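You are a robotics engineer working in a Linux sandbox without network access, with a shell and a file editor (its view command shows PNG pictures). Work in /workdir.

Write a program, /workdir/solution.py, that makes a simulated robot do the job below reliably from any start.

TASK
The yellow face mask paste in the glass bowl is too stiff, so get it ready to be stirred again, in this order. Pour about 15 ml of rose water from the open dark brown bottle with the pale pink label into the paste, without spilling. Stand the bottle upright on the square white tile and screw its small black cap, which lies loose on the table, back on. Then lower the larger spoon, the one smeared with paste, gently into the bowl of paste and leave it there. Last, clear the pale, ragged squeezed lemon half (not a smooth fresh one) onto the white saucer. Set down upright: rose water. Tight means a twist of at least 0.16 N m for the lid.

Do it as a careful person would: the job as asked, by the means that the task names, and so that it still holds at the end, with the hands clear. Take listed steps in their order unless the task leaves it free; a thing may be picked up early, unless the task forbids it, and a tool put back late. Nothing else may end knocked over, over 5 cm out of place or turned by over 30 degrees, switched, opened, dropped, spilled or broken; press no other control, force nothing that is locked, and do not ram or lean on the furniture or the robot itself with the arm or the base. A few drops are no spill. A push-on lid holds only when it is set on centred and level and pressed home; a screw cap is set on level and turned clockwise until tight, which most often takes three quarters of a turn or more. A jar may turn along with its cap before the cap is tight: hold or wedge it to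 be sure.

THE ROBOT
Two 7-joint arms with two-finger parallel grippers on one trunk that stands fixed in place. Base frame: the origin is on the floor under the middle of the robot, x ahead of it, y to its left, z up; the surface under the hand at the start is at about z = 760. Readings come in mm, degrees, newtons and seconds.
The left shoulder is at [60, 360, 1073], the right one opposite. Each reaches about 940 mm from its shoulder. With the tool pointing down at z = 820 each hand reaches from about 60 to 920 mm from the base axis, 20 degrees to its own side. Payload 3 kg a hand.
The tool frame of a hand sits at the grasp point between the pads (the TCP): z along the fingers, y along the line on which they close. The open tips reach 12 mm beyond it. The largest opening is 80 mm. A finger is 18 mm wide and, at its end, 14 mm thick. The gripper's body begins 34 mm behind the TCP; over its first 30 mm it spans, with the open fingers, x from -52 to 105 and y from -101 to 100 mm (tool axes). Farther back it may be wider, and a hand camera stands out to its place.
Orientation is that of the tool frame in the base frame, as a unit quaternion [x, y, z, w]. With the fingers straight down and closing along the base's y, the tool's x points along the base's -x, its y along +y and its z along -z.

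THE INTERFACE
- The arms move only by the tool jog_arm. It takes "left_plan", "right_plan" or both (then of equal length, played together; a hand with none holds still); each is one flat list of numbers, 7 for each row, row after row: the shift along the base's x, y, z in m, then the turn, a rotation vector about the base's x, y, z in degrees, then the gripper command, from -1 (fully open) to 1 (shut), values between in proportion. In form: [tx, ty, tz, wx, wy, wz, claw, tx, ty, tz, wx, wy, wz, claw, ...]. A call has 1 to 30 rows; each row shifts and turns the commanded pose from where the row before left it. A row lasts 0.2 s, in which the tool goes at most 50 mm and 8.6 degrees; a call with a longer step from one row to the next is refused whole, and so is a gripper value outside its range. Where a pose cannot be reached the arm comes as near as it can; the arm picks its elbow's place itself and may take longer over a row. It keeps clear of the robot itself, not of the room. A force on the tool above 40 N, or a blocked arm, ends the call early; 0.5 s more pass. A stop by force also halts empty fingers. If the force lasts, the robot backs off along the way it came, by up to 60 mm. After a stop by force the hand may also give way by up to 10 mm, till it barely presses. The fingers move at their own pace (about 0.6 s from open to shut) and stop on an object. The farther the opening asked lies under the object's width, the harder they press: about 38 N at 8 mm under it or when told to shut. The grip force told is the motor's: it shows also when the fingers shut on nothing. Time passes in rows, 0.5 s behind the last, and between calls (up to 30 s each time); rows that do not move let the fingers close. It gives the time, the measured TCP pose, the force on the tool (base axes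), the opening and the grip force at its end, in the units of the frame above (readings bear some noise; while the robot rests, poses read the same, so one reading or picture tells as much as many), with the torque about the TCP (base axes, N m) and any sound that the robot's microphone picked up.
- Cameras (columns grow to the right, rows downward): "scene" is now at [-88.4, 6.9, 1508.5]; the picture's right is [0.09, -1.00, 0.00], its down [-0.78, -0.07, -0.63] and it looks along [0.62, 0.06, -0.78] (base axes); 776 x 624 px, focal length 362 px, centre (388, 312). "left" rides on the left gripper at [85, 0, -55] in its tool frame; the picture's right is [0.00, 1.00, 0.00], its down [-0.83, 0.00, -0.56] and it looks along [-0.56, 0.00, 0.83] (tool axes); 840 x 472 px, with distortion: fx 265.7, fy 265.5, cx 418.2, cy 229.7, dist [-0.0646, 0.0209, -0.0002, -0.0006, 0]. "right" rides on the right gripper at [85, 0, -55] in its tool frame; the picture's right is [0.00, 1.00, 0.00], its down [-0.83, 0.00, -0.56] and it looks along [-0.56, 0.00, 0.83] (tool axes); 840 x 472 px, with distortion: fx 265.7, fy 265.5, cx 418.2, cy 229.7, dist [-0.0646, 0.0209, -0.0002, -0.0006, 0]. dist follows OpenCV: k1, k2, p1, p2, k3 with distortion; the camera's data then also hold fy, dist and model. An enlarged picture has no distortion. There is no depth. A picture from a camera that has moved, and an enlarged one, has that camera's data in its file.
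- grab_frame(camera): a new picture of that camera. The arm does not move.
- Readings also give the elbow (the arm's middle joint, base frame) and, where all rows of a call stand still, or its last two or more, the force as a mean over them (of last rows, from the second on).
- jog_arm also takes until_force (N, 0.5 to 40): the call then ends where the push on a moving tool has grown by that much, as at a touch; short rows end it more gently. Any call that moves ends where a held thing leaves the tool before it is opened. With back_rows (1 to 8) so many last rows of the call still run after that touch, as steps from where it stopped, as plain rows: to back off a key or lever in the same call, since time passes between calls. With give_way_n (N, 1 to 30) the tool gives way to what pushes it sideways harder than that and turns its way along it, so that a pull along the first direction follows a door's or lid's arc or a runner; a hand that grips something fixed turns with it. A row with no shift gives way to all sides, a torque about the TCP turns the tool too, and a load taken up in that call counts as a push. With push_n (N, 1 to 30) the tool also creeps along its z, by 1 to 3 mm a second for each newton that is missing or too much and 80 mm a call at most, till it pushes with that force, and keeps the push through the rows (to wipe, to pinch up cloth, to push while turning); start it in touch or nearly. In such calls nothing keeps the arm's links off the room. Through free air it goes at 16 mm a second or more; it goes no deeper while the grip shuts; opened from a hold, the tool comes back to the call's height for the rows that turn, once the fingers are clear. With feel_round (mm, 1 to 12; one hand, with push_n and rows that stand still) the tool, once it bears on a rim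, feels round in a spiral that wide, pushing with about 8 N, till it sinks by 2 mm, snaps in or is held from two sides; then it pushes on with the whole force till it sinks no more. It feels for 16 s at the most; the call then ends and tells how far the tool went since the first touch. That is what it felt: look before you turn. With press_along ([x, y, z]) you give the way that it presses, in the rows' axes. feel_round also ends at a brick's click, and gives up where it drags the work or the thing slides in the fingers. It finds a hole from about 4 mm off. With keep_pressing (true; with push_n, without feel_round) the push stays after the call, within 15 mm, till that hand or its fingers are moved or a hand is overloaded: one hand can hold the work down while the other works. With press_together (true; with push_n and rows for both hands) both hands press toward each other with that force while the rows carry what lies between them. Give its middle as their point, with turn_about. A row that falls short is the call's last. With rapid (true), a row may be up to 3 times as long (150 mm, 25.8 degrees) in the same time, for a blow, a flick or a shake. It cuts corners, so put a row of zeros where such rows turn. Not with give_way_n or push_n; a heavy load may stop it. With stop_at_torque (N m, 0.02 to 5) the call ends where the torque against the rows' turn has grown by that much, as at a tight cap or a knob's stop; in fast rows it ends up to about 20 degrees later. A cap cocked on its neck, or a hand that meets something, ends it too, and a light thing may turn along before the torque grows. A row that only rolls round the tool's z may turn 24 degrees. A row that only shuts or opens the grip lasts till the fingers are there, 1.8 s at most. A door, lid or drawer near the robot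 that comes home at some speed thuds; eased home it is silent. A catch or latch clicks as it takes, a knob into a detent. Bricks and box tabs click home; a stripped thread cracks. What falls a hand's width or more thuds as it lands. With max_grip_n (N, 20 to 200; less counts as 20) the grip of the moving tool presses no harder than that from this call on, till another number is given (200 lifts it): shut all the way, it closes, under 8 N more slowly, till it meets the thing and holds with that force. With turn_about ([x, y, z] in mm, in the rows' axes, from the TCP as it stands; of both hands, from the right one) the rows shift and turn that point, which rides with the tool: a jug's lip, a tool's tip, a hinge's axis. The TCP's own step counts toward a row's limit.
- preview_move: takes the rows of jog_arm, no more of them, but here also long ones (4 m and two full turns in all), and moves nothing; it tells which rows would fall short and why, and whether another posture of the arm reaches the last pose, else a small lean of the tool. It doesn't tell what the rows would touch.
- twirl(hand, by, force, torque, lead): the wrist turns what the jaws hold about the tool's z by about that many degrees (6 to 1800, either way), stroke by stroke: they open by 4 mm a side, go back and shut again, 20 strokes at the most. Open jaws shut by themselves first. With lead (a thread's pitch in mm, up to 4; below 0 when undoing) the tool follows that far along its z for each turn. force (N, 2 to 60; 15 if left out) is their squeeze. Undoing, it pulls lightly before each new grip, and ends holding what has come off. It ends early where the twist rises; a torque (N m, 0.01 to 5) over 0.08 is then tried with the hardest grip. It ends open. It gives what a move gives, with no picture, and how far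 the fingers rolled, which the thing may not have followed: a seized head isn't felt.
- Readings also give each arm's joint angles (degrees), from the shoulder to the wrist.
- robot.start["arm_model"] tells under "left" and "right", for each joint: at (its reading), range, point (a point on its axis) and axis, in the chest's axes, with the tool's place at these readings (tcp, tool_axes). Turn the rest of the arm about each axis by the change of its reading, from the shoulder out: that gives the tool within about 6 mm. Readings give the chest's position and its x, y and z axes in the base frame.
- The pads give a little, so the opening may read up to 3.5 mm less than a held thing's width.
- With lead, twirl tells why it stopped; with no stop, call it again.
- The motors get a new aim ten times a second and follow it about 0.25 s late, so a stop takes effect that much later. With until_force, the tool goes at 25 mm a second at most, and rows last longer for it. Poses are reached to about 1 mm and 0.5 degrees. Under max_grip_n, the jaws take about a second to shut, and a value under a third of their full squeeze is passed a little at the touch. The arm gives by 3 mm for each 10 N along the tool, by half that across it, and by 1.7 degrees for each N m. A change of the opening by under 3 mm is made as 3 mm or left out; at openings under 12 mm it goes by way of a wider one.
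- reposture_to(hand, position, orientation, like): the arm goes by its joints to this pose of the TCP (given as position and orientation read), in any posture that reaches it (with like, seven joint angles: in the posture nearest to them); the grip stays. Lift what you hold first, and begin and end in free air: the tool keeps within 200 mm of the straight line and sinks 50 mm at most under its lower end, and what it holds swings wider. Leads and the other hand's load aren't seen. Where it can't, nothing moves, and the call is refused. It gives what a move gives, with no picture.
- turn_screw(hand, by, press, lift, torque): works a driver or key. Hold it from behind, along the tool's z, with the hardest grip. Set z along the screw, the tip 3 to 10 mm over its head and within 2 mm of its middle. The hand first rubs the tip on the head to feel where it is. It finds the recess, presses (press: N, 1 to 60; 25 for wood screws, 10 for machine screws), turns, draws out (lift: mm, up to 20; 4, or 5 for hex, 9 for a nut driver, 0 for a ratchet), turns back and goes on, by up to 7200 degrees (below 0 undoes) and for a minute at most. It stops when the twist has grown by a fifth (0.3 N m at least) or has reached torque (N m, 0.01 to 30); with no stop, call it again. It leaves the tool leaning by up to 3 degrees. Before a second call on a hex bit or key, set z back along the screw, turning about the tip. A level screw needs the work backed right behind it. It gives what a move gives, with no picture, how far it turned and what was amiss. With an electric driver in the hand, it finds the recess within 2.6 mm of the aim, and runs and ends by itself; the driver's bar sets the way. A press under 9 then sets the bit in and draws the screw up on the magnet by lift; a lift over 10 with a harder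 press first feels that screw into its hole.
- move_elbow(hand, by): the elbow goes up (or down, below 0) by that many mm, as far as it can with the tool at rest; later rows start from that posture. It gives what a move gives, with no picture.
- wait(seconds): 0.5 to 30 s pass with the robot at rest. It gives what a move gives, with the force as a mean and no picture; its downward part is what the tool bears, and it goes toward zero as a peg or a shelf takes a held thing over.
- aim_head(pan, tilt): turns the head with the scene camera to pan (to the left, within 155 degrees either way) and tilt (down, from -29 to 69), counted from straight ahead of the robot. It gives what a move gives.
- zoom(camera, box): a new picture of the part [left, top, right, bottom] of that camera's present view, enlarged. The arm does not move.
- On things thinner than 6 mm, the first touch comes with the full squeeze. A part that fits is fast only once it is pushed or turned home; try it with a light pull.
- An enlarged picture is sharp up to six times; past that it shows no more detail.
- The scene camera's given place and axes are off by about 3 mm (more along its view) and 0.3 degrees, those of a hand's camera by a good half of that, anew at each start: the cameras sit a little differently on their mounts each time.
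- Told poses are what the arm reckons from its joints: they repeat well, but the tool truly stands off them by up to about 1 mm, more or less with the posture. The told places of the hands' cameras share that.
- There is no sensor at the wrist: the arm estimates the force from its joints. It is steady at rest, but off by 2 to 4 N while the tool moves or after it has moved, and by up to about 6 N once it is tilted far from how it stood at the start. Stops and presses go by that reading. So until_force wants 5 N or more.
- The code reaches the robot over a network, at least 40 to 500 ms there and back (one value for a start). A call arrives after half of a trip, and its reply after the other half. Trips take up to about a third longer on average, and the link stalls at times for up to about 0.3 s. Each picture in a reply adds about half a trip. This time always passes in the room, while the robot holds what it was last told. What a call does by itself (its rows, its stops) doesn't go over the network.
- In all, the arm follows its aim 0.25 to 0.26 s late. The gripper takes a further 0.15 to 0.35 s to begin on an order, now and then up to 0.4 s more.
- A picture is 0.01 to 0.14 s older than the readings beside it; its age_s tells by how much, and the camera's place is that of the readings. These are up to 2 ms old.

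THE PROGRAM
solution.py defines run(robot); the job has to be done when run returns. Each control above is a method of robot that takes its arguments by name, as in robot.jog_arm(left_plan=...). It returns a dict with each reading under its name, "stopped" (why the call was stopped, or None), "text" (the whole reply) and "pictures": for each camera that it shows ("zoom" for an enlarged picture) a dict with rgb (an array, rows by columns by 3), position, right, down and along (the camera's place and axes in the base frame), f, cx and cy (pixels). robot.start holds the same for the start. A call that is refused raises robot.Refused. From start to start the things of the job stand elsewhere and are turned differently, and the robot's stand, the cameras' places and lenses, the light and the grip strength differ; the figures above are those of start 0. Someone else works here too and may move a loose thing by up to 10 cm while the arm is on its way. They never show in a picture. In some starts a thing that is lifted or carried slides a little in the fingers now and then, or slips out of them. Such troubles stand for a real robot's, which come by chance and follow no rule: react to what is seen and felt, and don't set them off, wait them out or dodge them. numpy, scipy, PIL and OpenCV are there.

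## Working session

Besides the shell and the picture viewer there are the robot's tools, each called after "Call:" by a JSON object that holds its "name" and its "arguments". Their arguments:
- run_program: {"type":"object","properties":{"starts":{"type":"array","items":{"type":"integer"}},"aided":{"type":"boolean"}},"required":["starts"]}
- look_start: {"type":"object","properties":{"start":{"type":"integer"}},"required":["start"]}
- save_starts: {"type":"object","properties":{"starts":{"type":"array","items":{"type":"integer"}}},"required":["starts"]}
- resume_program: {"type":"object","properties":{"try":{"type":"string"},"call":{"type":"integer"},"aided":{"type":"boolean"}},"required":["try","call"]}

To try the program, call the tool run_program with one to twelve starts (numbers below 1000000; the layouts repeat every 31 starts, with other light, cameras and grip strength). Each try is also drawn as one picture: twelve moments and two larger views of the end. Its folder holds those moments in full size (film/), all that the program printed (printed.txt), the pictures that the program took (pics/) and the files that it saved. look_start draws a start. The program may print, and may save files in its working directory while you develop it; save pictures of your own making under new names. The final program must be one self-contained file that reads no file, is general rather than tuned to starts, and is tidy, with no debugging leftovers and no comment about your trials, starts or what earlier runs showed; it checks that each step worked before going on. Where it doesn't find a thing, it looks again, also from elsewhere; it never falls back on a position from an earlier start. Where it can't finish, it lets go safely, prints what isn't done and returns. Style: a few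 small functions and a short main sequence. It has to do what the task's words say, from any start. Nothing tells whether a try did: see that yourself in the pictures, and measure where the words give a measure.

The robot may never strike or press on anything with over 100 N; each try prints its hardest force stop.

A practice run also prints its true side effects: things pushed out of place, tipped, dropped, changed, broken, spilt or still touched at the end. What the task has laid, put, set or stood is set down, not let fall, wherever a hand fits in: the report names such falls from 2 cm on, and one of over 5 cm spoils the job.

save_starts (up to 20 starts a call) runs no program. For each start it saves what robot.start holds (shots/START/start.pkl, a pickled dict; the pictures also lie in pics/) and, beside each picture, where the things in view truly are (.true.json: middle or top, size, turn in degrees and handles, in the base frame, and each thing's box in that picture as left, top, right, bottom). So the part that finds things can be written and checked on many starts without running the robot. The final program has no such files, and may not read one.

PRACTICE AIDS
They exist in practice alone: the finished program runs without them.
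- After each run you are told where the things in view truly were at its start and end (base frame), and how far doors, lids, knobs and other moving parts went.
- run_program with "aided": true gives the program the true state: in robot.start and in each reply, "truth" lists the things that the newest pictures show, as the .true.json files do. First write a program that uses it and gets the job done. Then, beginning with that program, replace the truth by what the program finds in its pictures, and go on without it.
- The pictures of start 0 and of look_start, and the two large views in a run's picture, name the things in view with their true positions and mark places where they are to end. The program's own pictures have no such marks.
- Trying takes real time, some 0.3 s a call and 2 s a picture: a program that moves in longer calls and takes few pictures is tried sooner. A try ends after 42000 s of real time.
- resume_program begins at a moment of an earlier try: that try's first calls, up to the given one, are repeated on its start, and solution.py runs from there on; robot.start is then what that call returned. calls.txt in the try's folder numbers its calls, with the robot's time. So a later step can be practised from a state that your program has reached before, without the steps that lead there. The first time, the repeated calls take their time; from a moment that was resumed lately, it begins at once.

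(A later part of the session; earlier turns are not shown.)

```bash
cd /workdir && cat src/d_steps.py
```

```text
Grip = namedtuple('Grip', 'looks opening force narrowest widest')
GRIPS = {'bottle': Grip(2, 80, 35, 38, 47), 'cap': Grip(2, 60, 25, 28, 36), 'spoon': Grip(1, 40, 25, 5, 14), 'lemon': Grip(2, 80, 20, 25, 66)}


def lift(rig, arm, name, height):
    """Grips and raises a thing, and remembers where it can be put back."""
    arm.shut(GRIPS[name])
    arm.load = Load(name, rig.seen.pop(name), arm.pose, arm.width)
    arm.move(shifted(arm.pose, height * UP), speed=10)


def reach(rig, name, options):
    """Brings open jaws round a thing by the best of the options for its sight. Their routes have the hold as their third pose."""
    def plan(sight):
        option = rig.choose(list(options(sight)), rig.posts(name), grip.opening)
        option.arm.opening = grip.opening
        return option._replace(route=option.route[:3])

    grip = GRIPS[name]
    arm, rest = approach(rig, name, plan, grip.looks)
    arm.move(*rest, speed=10)
    return arm


def pick(rig, name, options):
    arm = reach(rig, name, options)
    if name == 'spoon':  # moved along itself, it would still lie between the jaws
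        rig.confirm(name, arm.side)
    lift(rig, arm, name, 60)
    return arm


def put_back(arm):
    origin = arm.load.origin
    if np.linalg.norm(arm.pose[0] - origin[0]) > 70:
        arm.go(shifted(origin, 60 * UP))
    arm.touch_down(origin)


def release(arm, gap):
    """Opens the jaws by gap and backs out along the fingers."""
    arm.open(arm.width + gap)
    arm.move(backed(arm.pose, 75), speed=15)


def let_go(arm):
    """Puts back what the hand still carries, and draws the hand clear."""
    arm.rest()
    if arm.load and arm.width > arm.load.width / 2:
        put_back(arm)
    if arm.pose[0][2] < SAFE - 30:
        release(arm, 24)
    arm.open(OPEN)


# ---------------------------------------------------------------- rose water

YAWS = np.arange(50, 410, 10)
DOSE = 15000 / (np.pi * 19.25 ** 2)
MOUTH = np.array([-2.5, 0, 53]) @ aim(0, 22)


def find_ring(rig, guess, radii):
    """Where a level ring just under the right hand's camera is."""
    centre, score = fit(rig.zoom('right', guess, radii[-1] + 14), guess, np.outer(radii, CIRCLE), 10, 0.15, 1.25)
    if score < 0.35:
        raise Trouble('the top of the bottle is not where it should be')
    return centre


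def find_mouth(rig):
    position, rotation = rig.right.pose
    return find_ring(rig, position + rotation @ MOUTH, (11.5, 13.55))


def gripping(rig, yaw):
    """The right hand's poses on its way to the standing bottle."""
    hold = at(rig.seen['bottle'].place, rig.floors['bottle'] + 103) - aim(yaw, 22) @ MOUTH, aim(yaw, 22)
    return [shifted(backed(hold, 80), 110 * UP), backed(hold, 80), hold]


def note_bottle(rig):
    """Sees where the bottle stands between the open jaws, on the table or on the tile."""
    mouth = find_mouth(rig)
    rig.floors['bottle'] = TABLE + (THINGS['tile'].height if mouth[2] > TABLE + 107 else 0)
    rig.seen['bottle'] = Sight(at(mouth, rig.floors['bottle']), 0, 1)


def centre_on_bottle(rig):
    note_bottle(rig)
    rig.right.move(gripping(rig, bearing(rig.right.pose[1][:, 2]))[-1], speed=4)


def reach_bottle(rig, sequels):
    """Brings the right hand to the bottle; sequels tell for each allowed yaw what is to follow, and at what cost."""
    def options(_):
        for yaw, (arm, sequel, cost) in sequels.items():
            route = gripping(rig, yaw)
            yield Option(arm, [*route, raised(route[-1]), *sequel], cost)

    reach(rig, 'bottle', options)
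    centre_on_bottle(rig)


def held_mouth(rig):
    """Where the mouth of the upright bottle is in the tool's frame."""
    position, rotation = rig.right.pose
    mouth = (find_mouth(rig) - position) @ rotation
    if np.linalg.norm(mouth - MOUTH) > 4:
        raise Trouble('the bottle slides in the fingers')
    return mouth


def lift_bottle(rig):
    """Grips the bottle and raises it bit by bit, making sure that it comes along."""
    lift(rig, rig.right, 'bottle', 14)
    for _ in range(2):
        held_mouth(rig)
        rig.right.move(shifted(rig.right.pose, 14 * UP), speed=10)
    return held_mouth(rig)


def peeking(place, yaw):
    """The pose from which the hand's camera sees a place past the bottle, which leans too little to run."""
    return at(place - 60 * heading(yaw), TABLE + 150), aim(yaw, 67)


def pouring(bowl, yaw, roll, mouth, angle):
    """The hand's pose with the bottle tilted by angle, its lip over the paste and its side clear of the rim."""
    cos, sin, toward = *heading(angle)[:2], yaw - roll
    lip = bowl - 18 * heading(toward) + (60 + abs(roll) / 4 + (39 * cos + 8) / sin) * UP
    rotation = tip(toward, angle) @ aim(yaw, 22)
    return lip - tip(toward, angle) @ heading(toward) * 11.5 - rotation @ mouth, rotation


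def pourings(rig, mouth, angle, now):
    """Ways to pour for each yaw and roll of the hand: a look, the tilt and the way back."""
    bowl, options = rig.seen['bowl'].place, []
    for yaw, roll in product(YAWS, range(-60, 61, 20)):
        leaning, low, brim, tilted = (pouring(bowl, yaw, roll, mouth, a) for a in (45, 58, angle - 8, angle))
        coming = [peeking(bowl, yaw), shifted(leaning, 35 * UP), low]
        options.append(Option(rig.right, [*coming, brim, tilted, *coming[::-1]], abs(roll) / 150 + abs(yaw - now) / 400))
    return options


def reach_to_pour(rig):
    """Brings the hand to the bottle from a side from which the wrist can go on to pour, unless it is still there."""
    if rig.right.pose[0][2] < TABLE + 70:
        return
    survey(rig, 'bottle', 'bowl', 'tile')
    routes = [option.route for option in pourings(rig, MOUTH, 86, 0)]
    ratings, sequels = rig.right.foresee(routes, rig.posts('bottle'), 42)[0], {}
    for yaw in YAWS:
        options = pourings(rig, MOUTH, 86, yaw)
        sequels[yaw] = options[np.argmax(ratings - [option.cost for option in options])]
    reach_bottle(rig, sequels)


def water_depth(rig):
    """How deep the settled water stands under the mouth of the standing bottle."""
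    rig.call('wait', seconds=4)
    mouth = find_mouth(rig)
    depth = np.mean([liquid_depth(rig.zoom('right', mouth, 14), mouth) for _ in range(3)])
    if np.isnan(depth):
        raise Trouble('the level of the rose water is not to be seen')
    return depth


def draining(depth):
    """The tilt at which the bottle runs down to that depth."""
    return 53.5 + depth / 2.3


def tilt_bottle(rig, mouth, angle):
    """Tilts the bottle over the bowl until the flow has ended, and brings it upright again."""
    def plan(_):
        return rig.choose(pourings(rig, mouth, angle, rig.right.winding(rig.right.pose)), rig.posts(), 42)

    arm, (leaning, low, brim, tilted, *back) = approach(rig, 'bowl', plan, 1)
    arm.move(leaning, low, speed=12, swing=3)
    try:
        rig.confirm('bowl', 'right')
        arm.move(brim, speed=12, swing=3)
        arm.move(tilted, swing=0.8)
        rig.call('wait', seconds=5)
    finally:
        arm.move(*back, speed=12, swing=4)


def pour(rig):
    """Pours in portions. The bottle is stood down after each, and its level tells how far to tilt it for the next."""
    reach_to_pour(rig)
    depth = water_depth(rig)
    rig.goal_depth, bias = rig.goal_depth or depth + DOSE, 0
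    for count in range(1, 8):
        lacking = rig.goal_depth - depth
        if lacking < 1.2:
            return
        angle = draining(depth + (0.7 if lacking > 8 else 0.9) * lacking) + bias
        tilt_bottle(rig, lift_bottle(rig), angle)
        put_back(rig.right)
        rig.right.open(OPEN)
        centre_on_bottle(rig)
        depth = water_depth(rig)
        bias = min(0.3 * bias + 0.7 * (angle - draining(depth)), count / 2)
    raise Trouble('too little rose water has run out')


def stand_bottle(rig):
    def plan(sight):
        poses = [(sight.place + 110 * UP - aim(yaw, 22) @ mouth, aim(yaw, 22)) for yaw in YAWS]
        return rig.choose([Option(rig.right, [peeking(sight.place, yaw), shifted(pose, 60 * UP), pose, backed(pose, 75)],
                                  abs(yaw - rig.right.winding(rig.right.pose)) / 400) for yaw, pose in zip(YAWS, poses)], rig.posts('tile'), OPEN)

    reach_to_pour(rig)
    mouth = lift_bottle(rig)
    arm, (above, standing, _) = approach(rig, 'tile', plan, 1)
    arm.move(above, speed=15, swing=5)
    arm.touch_down(standing)
    arm.open(OPEN)
    note_bottle(rig)
    release(arm, 0)
    arm.move(shifted(arm.pose, 70 * UP))
    if apart(rig.locate('tile', 'right').place, rig.seen['bottle'].place) > 22:
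        raise Trouble('the bottle does not stand on the middle of the tile')
    rig.settle('tile')


# ---------------------------------------------------------------- cap

SKEWS = np.arange(-40, 41, 10)
CAP_TOP = (16.2,)


def upright_cap(rig):
    if rig.seen['cap'].tilt:
        raise Blocked('the cap does not lie with its opening down')
    return rig.seen['cap']


def cap_taking(sight, yaw, pitch=40):
    hold = sight.place + 17 * UP, aim(yaw, pitch)
    return [shifted(backed(hold, 110), 70 * UP), backed(hold, 60), hold]


def capping(mouth, yaw):
    """The left hand's poses: beside the mouth, over it, at both ends of a stroke, and away."""
    over, end = (mouth + 27 * UP, aim(yaw, 40)), (mouth, aim(yaw - 20, 40))
    return [shifted(over, -80 * heading(yaw)), over, (mouth, aim(yaw + 20, 40)), end, backed(end, 75)]


def hold_bottle(rig):
    """Grips the standing bottle from a side that leaves the left hand a way to the cap, and with it to the neck."""
    mouth, posts = at(rig.seen['bottle'].place, rig.floors['bottle'] + 103), rig.posts('bottle')
    ratings, postures = rig.right.foresee([gripping(rig, yaw) for yaw in YAWS], posts, OPEN)
    to_neck = [rig.left.foresee([capping(mouth, yaw + 180 + skew) for yaw in YAWS], posts, 44, postures)[0] - abs(skew) / 200 for skew in SKEWS]
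    to_cap = [rig.left.foresee([cap_taking(upright_cap(rig), yaw)] * len(YAWS), rig.posts('cap'), 60, postures)[0] for yaw in YAWS[::2]]
    ratings = np.min([ratings, np.max(to_neck, 0), np.max(to_cap, 0)], 0)
    reach_bottle(rig, {yaw: Option(rig.right, [], 1 - rating + abs(yaw - 110) / 600) for yaw, rating in zip(YAWS, ratings) if rating > 0})
    rig.right.shut(GRIPS['bottle'])


def take_cap(rig, cappings):
    """Picks the cap up with the left hand, turned if possible as it will be at the neck, so that the way there is short and level."""
    def options(_):
        for yaw, (arm, route, cost) in product(YAWS, cappings):
            taking = cap_taking(upright_cap(rig), yaw)
            turn = abs(arm.winding(taking[-1]) - arm.winding(route[0]))
            yield Option(arm, taking + arm.way(route[0], taking[-1]) + [shifted(pose, 30 * UP) for pose in route[2:4]], cost + turn / 400)

    pick(rig, 'cap', options)


def press_cap(rig, mouth, top):
    """Presses the centred cap down, feeling round if it catches; tells whether it has gone over the neck."""
    for feeling in ({}, {'feel_round': 3}):
        rig.left.rest(12, push_n=7, press_along=[0, 0, -1], **feeling)
        rig.left.rest(3, push_n=1, press_along=[0, 0, -1])
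        if find_ring(rig, rig.left.pose[0] + top, CAP_TOP)[2] - mouth[2] < 13:
            return True
    return False


def set_cap_on(rig, mouth, over):
    """Centres the cap over the neck as the holding hand's camera shows it, and sets it on so that it stays when let go."""
    arm = rig.left
    for _ in range(4):
        arm.move(over, shifted(over, -7 * UP), speed=7)
        top = find_ring(rig, mouth + 23 * UP, CAP_TOP) - arm.pose[0]
        arm.move((mouth + 22 * UP - top, over[1]), speed=3)
        if press_cap(rig, mouth, top):
            load = arm.load
            arm.open(44)
            seat = find_ring(rig, mouth + 9 * UP, CAP_TOP)
            if apart(seat, mouth) < 3:
                return
            arm.move((seat - 3 * UP, over[1]), speed=3)
            arm.shut(GRIPS['cap'])
            arm.load = load
        arm.move((at(arm.pose[0], over[0][2]), over[1]), speed=5)
    raise Trouble('the cap does not go onto the neck')


def stroke(rig, start, angle):
    """Grips the cap, turns it clockwise and lets go; tells the twist that both hands bore at the end."""
    def twist():
        return (rig.left.read('torque')[2] - rig.right.read('torque')[2]) / 2

    arm = rig.left
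    arm.move(start)
    arm.shut(GRIPS['cap'])
    arm.play(arm.rows([turned(shifted(start, -angle / 90 * UP), spin(UP, -angle), start[0])], 5, 4.5))
    loaded = twist()
    arm.open(44)
    return loaded - twist()


def cap_bottle(rig):
    survey(rig, 'bottle', 'cap')
    hold_bottle(rig)
    arm, mouth, facing = rig.left, find_mouth(rig), bearing(-rig.right.pose[1][:, 2])
    cappings = [Option(arm, capping(mouth, facing + skew), abs(skew) / 120) for skew in SKEWS]
    ratings, _ = arm.foresee([option.route for option in cappings], rig.posts('bottle'), 44)
    take_cap(rig, [option._replace(cost=option.cost - rating) for option, rating in zip(cappings, ratings)])
    beside, over, start, *_ = rig.choose(cappings, rig.posts('bottle'), 44).route
    arm.go(beside)
    set_cap_on(rig, mouth, over)
    firm = 0
    for count in range(16):
        twist = stroke(rig, shifted(start, (1 - 0.5 * min(count, 6)) * UP), 15 if firm else 40)
        firm = firm + 1 if twist > 0.25 else 0
        if firm == 2:
            break
    release(arm, 10)
    top = find_ring(rig, mouth + 4 * UP, CAP_TOP)
    release(rig.right, 40)
    if firm < 2 or top[2] - mouth[2] > 5.5:
        raise Trouble('the cap has not come tight')
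    rig.settle('bottle', 'cap')


# ---------------------------------------------------------------- spoon and lemon

SPOON_GRIP = np.array([-35.0, 0.0, 8.0])


def spoon_rest(bowl, yaw):
    """The pose of the spoon's middle when it rests in the bowl, its head toward yaw and its handle on the rim."""
    return bowl + 46 * UP - 49 * heading(yaw), tip(yaw, 26) @ spin(UP, yaw)


def spoon_layings(rig, arm, grasp, step):
    """Ways to see the bowl beside the held spoon and lower it in, at a cost where its handle would be in the way of the lemon."""
    bowl, later = rig.seen['bowl'].place, rig.posts_of('lemon') + rig.posts_of('saucer')
    for yaw in range(-180, 180, step):
        middle, axes = spoon_rest(bowl, yaw)
        pose = middle + axes @ SPOON_GRIP, axes @ grasp
        side = np.sign((bowl - arm.points[0]) @ pose[1][:, 1])
        look = raised((bowl - pose[1] @ (0, 80 * side, 210), pose[1]))
        crowding = sum(max(0, 1.5 - apart(bowl - 120 * heading(yaw), post) / 90) for post in later)
        yield Option(arm, [look, shifted(pose, 100 * UP), pose, backed(pose, 75), look], crowding)


def check_spoon(rig, arm, grasp):
    """Makes sure that the handle rises out of the bowl, and notes it as an obstacle."""
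    middle, axes = spoon_rest(rig.locate('bowl', arm.side).place, bearing(arm.pose[1] @ grasp[0]))
    picture = reframed(rig.zoom(arm.side, middle, 100, 40), middle, axes)
    if search(picture, HANDLE, np.zeros(3), 25, HANDLE.grain, range(-30, 31, 2)).score < HANDLE.least:
        raise Trouble('the spoon does not lie in the bowl')
    rig.fixed += [(x, y, 18, z + 12) for x, y, z in middle - np.outer((15, 45, 75), axes[:, 0])]


def spoon_takings(sight):
    axes = spin(UP, sight.yaw)
    for pitch, flip in product((45, 52, 60, 80, 100, 115), (0, 180)):
        hold = sight.place + axes @ (SPOON_GRIP + (-61, 0, 7)), axes @ aim(0, pitch) @ spin(UP, flip)
        yield [backed(shifted(hold, 30 * axes[:, 0]), 125), shifted(hold, 40 * UP), hold], abs(pitch - 75) / 150


def lay_spoon(rig):
    def options(sight):
        for arm, (taking, cost) in product(rig.arms, spoon_takings(sight)):
            for _, route, crowding in spoon_layings(rig, arm, spin(UP, -sight.yaw) @ taking[-1][1], 20):
                yield Option(arm, taking + arm.way(route[0], taking[-1]) + route[1:-1], cost + crowding)

    survey(rig, 'spoon', 'bowl')
    rig.left.go(shifted(rig.left.home, (-80, 220, 30)))
    arm = pick(rig, 'spoon', options)
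    grasp = spin(UP, -arm.load.sight.yaw) @ arm.load.origin[1]
    _, (above, resting, _, look) = approach(rig, 'bowl', lambda _: rig.choose(list(spoon_layings(rig, arm, grasp, 10)), rig.posts(), 26), 1)
    arm.move(above, shifted(resting, 25 * UP), speed=15)
    arm.move(resting, speed=4)
    release(arm, 17)
    arm.move(look)
    check_spoon(rig, arm, grasp)
    rig.settle('spoon')


STANCES = [aim(yaw, pitch) for yaw in range(-180, 180, 15) for pitch in (48, 55, 65, 80)]


def lemon_takings(sight, upward=-UP):
    """The upward direction in the tool's frame tells the preferred pitch."""
    for rotation in STANCES:
        hold = sight.place + 17 * UP, rotation
        yield [backed(hold, 140), backed(hold, 60), hold], np.linalg.norm(rotation[2] - upward)


def lemon_laying(rig, arms, upward):
    options = []
    for arm, rotation in product(arms, STANCES):
        pose = at(rig.seen['saucer'].place - 20 * rotation[:, 2], TABLE + 22), rotation
        options.append(Option(arm, [backed(pose, 110), shifted(pose, 40 * UP), pose, backed(pose, 75)], np.linalg.norm(rotation[2] - upward)))
    return rig.choose(options, rig.posts('lemon', 'saucer'), 66)


def clear_lemon(rig):
    def options(sight):
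        arm, (laying, *_), _ = lemon_laying(rig, rig.arms, aim(0, 80)[2])
        return [Option(arm, taking + arm.way(laying, taking[-1]), cost) for taking, cost in lemon_takings(sight, laying[1][2])]

    survey(rig, 'lemon', 'saucer')
    arm = pick(rig, 'lemon', options)
    _, (above, resting, _) = approach(rig, 'saucer', lambda _: lemon_laying(rig, [arm], arm.load.origin[1][2]), 1)
    arm.move(above, speed=15)
    arm.touch_down(resting)
    release(arm, 16)
    lemon = rig.inspect('lemon', arm.side, resting[0])
    if lemon.score < 0.4 or apart(lemon.place, rig.locate('saucer', arm.side).place) > 40:
        raise Trouble('the lemon does not lie on the saucer')


# ---------------------------------------------------------------- things that lie awkwardly

def righting(sight, rotation):
    """By how much the hand that holds a fallen cap has to pitch, as far as it can, to tip the opening downward."""
    pitch = np.degrees(np.arctan2(-rotation[2, 2], rotation[2, 0]))
    forward = rotation[:, 0] @ heading(sight.yaw) > 0 if sight.tilt == 90 else pitch < 80
    return (116 if forward else 42) - pitch if sight.tilt else 0


def cap_takings(sight):
    for yaw, pitch in product((sight.yaw, sight.yaw + 180) if sight.tilt == 90 else YAWS[::2], (42, 55, 80, 103, 116)):
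        yield cap_taking(sight, yaw, pitch), pitch / 1000 - abs(righting(sight, aim(yaw, pitch))) / 30


def relay(rig, name):
    """Lays a thing on a free spot that both hands reach, pointing ahead; a fallen cap is tipped over on the way."""
    survey(rig, name)
    takings = {'cap': cap_takings, 'spoon': spoon_takings, 'lemon': lemon_takings}[name]
    arm = pick(rig, name, lambda sight: [Option(arm, *taking) for arm, taking in product(rig.arms, takings(sight))])
    _, sight, (position, rotation), _ = arm.load
    hold, posts, options = (position, spin(rotation[:, 1], -righting(sight, rotation)) @ rotation), rig.posts(), []
    for x, y, turn in product(range(500, 701, 50), range(-150, 151, 50), range(0, 360, 30)):
        laid = sight._replace(place=np.array([x, y, TABLE]), yaw=sight.yaw + turn)
        gap = min(apart(own, post) - own[2] - post[2] for own, post in product(footprint(name, laid), posts))
        if gap > 15:
            pose = turned(shifted(hold, laid.place - sight.place), spin(UP, turn), laid.place)
            ahead = laid.yaw if name == 'spoon' else bearing(pose[1][:, 2])
            cost = abs(wrapped(ahead)) / 180 + apart(pose[0], (550, 0)) / 500 - min(gap, 80) / 80
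            options.append(Option(arm, [shifted(pose, 40 * UP), pose, backed(pose, 75)], cost))
    above, pose, _ = rig.choose(options, posts, GRIPS[name].opening).route
    arm.go(above)
    arm.touch_down(shifted(pose, 2 * UP))
    release(arm, 20)


# ---------------------------------------------------------------- the job

Step = namedtuple('Step', 'name action movable')
STEPS = [
    Step('pour the rose water', pour, None),
    Step('stand the bottle on the tile', stand_bottle, None),
    Step('screw the cap on', cap_bottle, 'cap'),
    Step('lay the spoon in the bowl', lay_spoon, 'spoon'),
    Step('clear the lemon onto the saucer', clear_lemon, 'lemon'),
]


def clear_hands(rig):
    for action, arm in product((let_go, let_go, Arm.go_home), rig.arms):
        try:
            action(arm)
        except (Trouble, rig.robot.Refused) as trouble:
            print(f'While clearing the hands: {trouble}')


def attempt(rig, step):
    """Tries a step up to eight times. After a failure the hands are cleared, and a thing that could not be got at is laid anew."""
    awkward = None
    for _ in range(8):
        try:
            if awkward:
                relay(rig, awkward)
            step.action(rig)
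            return True
        except (Trouble, rig.robot.Refused) as trouble:
            print(f'Trying to {step.name}: {trouble}')
            awkward = step.movable if isinstance(trouble, Blocked) else None
            clear_hands(rig)
    return False


def run(robot):
    rig, remaining = Rig(robot), list(STEPS)
    while remaining and attempt(rig, remaining[0]):
        del remaining[0]
    clear_hands(rig)
    print('Not done: ' + '; '.join(step.name for step in remaining) if remaining else 'Done.')
```

```bash
cd /workdir && cat src/a_motion.py
```

```text
"""Pours rose water into the paste, caps the bottle on the tile, lays the spoon in the bowl and clears the lemon.

Lengths are in mm and angles in degrees, in the base frame. A pose is (position, rotation matrix).
"""
from collections import namedtuple
from itertools import product

import cv2
import numpy as np
from scipy import ndimage, optimize
from scipy.spatial.transform import Rotation

TABLE = 760.0
UP = np.array([0.0, 0.0, 1.0])
MIDDLE = np.array([640.0, 0.0, TABLE])
SAFE = TABLE + 200
OPEN = 80.0


class Trouble(Exception):
    """A step cannot be finished."""


class Blocked(Trouble):
    """No hand has a free way to do what is asked."""


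# ---------------------------------------------------------------- geometry

def unit(v):
    return v / np.linalg.norm(v)


def heading(yaw):
    return np.array([np.cos(np.radians(yaw)), np.sin(np.radians(yaw)), 0.0])


def bearing(v):
    return np.degrees(np.arctan2(v[1], v[0]))


def wrapped(angle):
    return (angle + 180) % 360 - 180


def at(point, z):
    return np.array([point[0], point[1], z], float)


def apart(a, b):
    return float(np.hypot(a[0] - b[0], a[1] - b[1]))


def spin(axis, angle):
    return Rotation.from_rotvec(np.asarray(axis) * angle, degrees=True).as_matrix()


def tip(yaw, angle):
    """The turn that leans an upright thing toward yaw."""
    return spin(heading(yaw + 90), angle)


def aim(yaw, pitch):
    """Fingers toward yaw and pitched down, jaws level, the camera on the upper side."""
    return tip(yaw, pitch) @ np.column_stack([UP, heading(yaw - 90), heading(yaw)])


def shifted(pose, shift):
    return pose[0] + shift, pose[1]


def backed(pose, distance):
    return shifted(pose, -distance * pose[1][:, 2])


def turned(pose, rotation, pivot):
    return pivot + rotation @ (pose[0] - pivot), rotation @ pose[1]


def raised(pose):
    return at(pose[0], max(pose[0][2], SAFE)), pose[1]


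def difference(a, b):
    """The shift and the turn that lead from one pose to another."""
    return b[0] - a[0], Rotation.from_matrix(b[1] @ a[1].T).as_rotvec(degrees=True)


def balls(radius, *corners, step=20):
    """Spheres (x, y, z, radius) along the line between two corners."""
    a, b = np.array(corners[0], float), np.array(corners[-1], float)
    return [(*p, radius) for p in np.linspace(a, b, int(np.linalg.norm(b - a) / step) + 1)]


HAND = np.array(balls(19, (0, -84, -52), (0, 84, -52), step=14) + balls(25, (0, -76, -80), (0, 76, -80))
                + balls(22, (-36, 0, -64)) + balls(22, (93, 0, -66)) + balls(14, (35, 0, -92), (60, 0, -84))
                + balls(22, (0, -70, -125), (0, 70, -125), step=35) + balls(47, (0, 0, -140), (0, 0, -230), step=45))


def fingers(opening, with_bottle):
    pairs = [(0, s * (opening / 2 + y), z, r) for s in (1, -1) for y, z, r in ((7, 2, 10), (9, -11, 11), (14, -24, 13))]
    return np.array(pairs + [(-30, 0, 12, 20) if with_bottle else pairs[0]])


# ---------------------------------------------------------------- arms

Load = namedtuple('Load', 'name sight origin width')


class Arm:
    """Moves one arm, and foresees with its joint model where the links would go."""

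    def __init__(self, rig, side):
        start = rig.robot.start
        model, chest, axes = start['arm_model'][side], np.array(start['chest position']), np.array(start['chest axes'])
        self.rig, self.side, self.opening, self.load = rig, side, OPEN, None
        self.zero, self.limits = np.radians(model['at']), np.radians(model['range'])
        self.points, self.axes = np.array(model['point']) @ axes + chest, np.array(model['axis']) @ axes
        self.axes /= np.linalg.norm(self.axes, axis=1, keepdims=True)
        self.tool = np.array(model['tcp']) @ axes + chest, (np.array(model['tool_axes']) @ axes).T
        self.sign = 1 if side == 'left' else -1
        self.home, self.posture = (np.array([400.0, 440.0 * self.sign, 1120.0]), aim(180 - 25 * self.sign, 90)), None
        self.camera_error = mounting_error(reframed(start['pictures'][side], *self.pose))

    def read(self, name):
        return np.array(self.rig.state[f'{self.side}_{name}'], float)

    @property
    def pose(self):
        return self.read('position'), Rotation.from_quat(self.read('orientation')).as_matrix()

    @property
    def joints(self):
        return np.radians(self.read('joint angles'))

    @property
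    def width(self):
        return float(self.read('width'))

    @property
    def other(self):
        return self.rig.left if self is self.rig.right else self.rig.right

    @property
    def has_bottle(self):
        return self.load is not None and self.load.name == 'bottle'

    def rows(self, route, speed, swing):
        """Rows that go straight from pose to pose, by at most speed mm and swing degrees each."""
        rows = []
        for shift, turn in map(difference, [self.pose, *route], route):
            count = int(max(np.linalg.norm(shift) / speed, np.linalg.norm(turn) / swing)) + 1
            rows += [[*shift / count / 1000, *turn / count, 1 - 2 * self.opening / OPEN]] * count
        return rows

    def play(self, rows, control='jog_arm', **options):
        return self.rig.call(control, **{self.side + '_plan': np.ravel(rows).tolist()}, **options)

    def move(self, *route, speed=35, swing=7):
        """Goes along a route and makes sure of the arrival."""
        rows = self.rows(route, speed, swing)
        for i in range(0, len(rows), 30):
            if self.play(rows[i:i + 30])['stopped']:
                raise Trouble(f'the {self.side} arm has {self.rig.state["stopped"]}')
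        shift, turn = difference(self.pose, route[-1])
        if np.linalg.norm(shift) > 6 or np.linalg.norm(turn) > 4:
            raise Trouble(f'the {self.side} hand fell short of its aim')

    def go(self, pose, **pace):
        self.move(*self.way(pose), **pace)

    def go_home(self):
        """Moves out of the scene camera's view, and into a posture that leaves all joints room."""
        if np.linalg.norm(self.pose[0] - self.home[0]) > 5:
            self.move(raised(self.pose))
            if self.posture is None or self.load or self.foresee([[self.home]], self.rig.posts(), self.width, self.other.posture)[0] > 0.2:
                self.go(self.home, speed=45, swing=8)
        if self.posture is None:
            self.posture = self.joints
        if not self.load and (np.abs(self.joints - self.posture).max() > 0.6 or np.linalg.norm(self.pose[0] - self.home[0]) > 20):
            self.rig.call('reposture_to', hand=self.side, position=self.home[0].tolist(),
                          orientation=Rotation.from_matrix(self.home[1]).as_quat().tolist(), like=np.degrees(self.posture).tolist())

    def touch_down(self, pose):
        """Lowers the hand slowly to a pose just under it, and stops where it bears on something."""
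        for _ in range(2):
            self.play(self.rows([shifted(pose, -3 * UP)], 3, 2)[:30], until_force=5)
            if self.pose[0][2] < pose[0][2] + 3:
                return

    def rest(self, rows=1, **options):
        return self.play(self.rows([self.pose], 1, 1) * rows, **options)

    def open(self, opening):
        self.opening, self.load = min(opening, OPEN), None
        self.rest()

    def shut(self, grip):
        """Closes the jaws on a thing of known width."""
        before, self.opening = self.opening, 0.0
        self.rest(max_grip_n=grip.force)
        if not grip.narrowest < self.width < grip.widest:
            self.open(before)
            raise Trouble(f'the {self.side} hand has missed its grip')

    def winding(self, pose):
        """The hand's turn about the vertical, counted on the side that the wrist can turn to."""
        m = pose[1] @ aim(0, 90).T
        middle = bearing(pose[0] - self.points[0]) + 180 - 33 * self.sign
        return middle + wrapped(bearing([m[0, 0] + m[1, 1], m[1, 0] - m[0, 1]]) - middle)

    def way(self, goal, start=None):
        """Poses that lead over everything on the table to a goal. A wide turn is made at middle reach with the fingers down."""
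        a, b = raised(start or self.pose), raised(goal)
        yaws = np.linspace(self.winding(a), self.winding(b), 3)
        if self.has_bottle or np.ptp(yaws) < 45:
            return [a, a, b, b, b, goal]
        spots = np.linspace(a[0], b[0], 5)[1:4]
        outward = (spots - self.points[0]) * (1, 1, 0)
        reach = np.linalg.norm(outward, axis=1, keepdims=True)
        spots += outward * (reach.clip(380, 680) / reach - 1)
        return [a, *((spot, aim(yaw, 90)) for spot, yaw in zip(spots, yaws)), b, goal]

    def forward(self, q):
        """Tool position, tool axes, joint points and joint axes for each row of joint angles."""
        turns = Rotation.from_rotvec(((q - self.zero)[..., None] * self.axes).reshape(-1, 3)).as_matrix().reshape(-1, 7, 3, 3)
        rot, shift, points, axes = np.tile(np.eye(3), (len(q), 1, 1)), np.zeros((len(q), 3)), [], []
        for i in range(7):
            points.append(rot @ self.points[i] + shift)
            axes.append(rot @ self.axes[i])
            rot = rot @ turns[:, i]
            shift = points[-1] - rot @ self.points[i]
        return rot @ self.tool[0] + shift, rot @ self.tool[1], np.stack(points, 1), np.stack(axes, 1)

    def solve(self, q, position, rotation):
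        """Least-motion joint angles for nearby poses, and by how far each is missed."""
        for _ in range(4):
            p, r, points, axes = self.forward(q)
            error = np.hstack([(position - p) / 300, Rotation.from_matrix(rotation @ r.mT).as_rotvec()])
            jacobian = np.concatenate([np.cross(axes, p[:, None] - points) / 300, axes], 2)
            step = (jacobian @ np.linalg.solve(jacobian.mT @ jacobian + 1e-3 * np.eye(6), error[..., None]))[..., 0]
            q = np.clip(q + np.clip(step, -0.4, 0.4), *self.limits.T)
        return q, 300 * np.linalg.norm(error, axis=1)

    def body(self, q, opening):
        """Spheres that cover fingers, hand, wrist and forearm, for each row of joint angles."""
        p, r, points, _ = self.forward(q)
        parts = np.vstack([fingers(opening, self.has_bottle), HAND])
        forearm = [points[:, 4] + (points[:, 3] - points[:, 4]) * k for k in np.linspace(0, 1, 7)]
        centres = np.concatenate([p[:, None] + parts[:, :3] @ r.mT, np.stack(forearm, 1)], 1)
        return centres, np.r_[parts[:, 3], np.full(7, 62.0)]

    def foresee(self, routes, posts, opening, partner=None):
        """Rates routes of equally many poses, and tells the joint angles at their ends.

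        The rating is 1 with ample margin to joint limits, table, posts and the other arm (at the partner angles, if given), and below 0 if blocked.
        """
        q = np.tile(self.joints, (len(routes), 1))
        p, r = self.forward(q)[:2]
        others, radii = self.other.body(np.atleast_2d(self.other.joints if partner is None else partner), self.other.width)
        rating, padded = np.ones(len(routes)), radii + 20 * (radii > 40)
        for poses in zip(*(self.way(route[0]) + route[1:] for route in routes)):
            shift = np.array([pose[0] for pose in poses]) - p
            turn = Rotation.from_matrix(np.array([pose[1] for pose in poses]) @ r.mT).as_rotvec()
            count = int(max(np.linalg.norm(shift, axis=1).max() / 50, np.linalg.norm(turn, axis=1).max() / 0.25)) + 1
            for _ in range(count):
                p, r = p + shift / count, Rotation.from_rotvec(turn / count).as_matrix() @ r
                q, miss = self.solve(q, p, r)
                centres, radii = self.body(q, opening)
                free = np.minimum(q - self.limits[:, 0], self.limits[:, 1] - q).min(1)
                gaps = np.linalg.norm(centres[:, :, None] - others[:, None], axis=3) - padded - padded[:, None]
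                rating = np.min([rating, np.degrees(np.minimum(free, q[:, 3] - 0.7)) / 20, 1.5 - miss / 2,
                                 room(centres, radii, posts) / 20, gaps.min((1, 2)) / 10], 0)
        return rating, q

    def reaches(self, route):
        rows = self.rows(self.way(route[0]) + route[1:], 1000, 170)
        return 'fall short' not in self.play(rows[:30], 'preview_move')['text']


def room(centres, radii, posts):
    """The least gap of each set of spheres to the table (fingers apart) and to posts (x, y, radius, top)."""
    gaps = np.where(np.arange(len(radii)) < 7, 99, 2 * (centres[..., 2] - radii - TABLE))
    x, y, radius, top = np.array([*posts, (0, 0, 0, 0)], np.float32).T
    low = centres[..., 2] - radii < top.max() + 20
    near, size = centres[low].astype(np.float32), np.broadcast_to(radii, low.shape)[low]
    beside, above = np.hypot(near[:, :1] - x, near[:, 1:2] - y) - radius, near[:, 2:] - top
    distance = np.hypot(np.maximum(beside, 0), np.maximum(above, 0)) + np.minimum(np.maximum(beside, above), 0)
    gaps[low] = np.minimum(gaps[low], distance.min(1) - size)
    return gaps.min(1)
```

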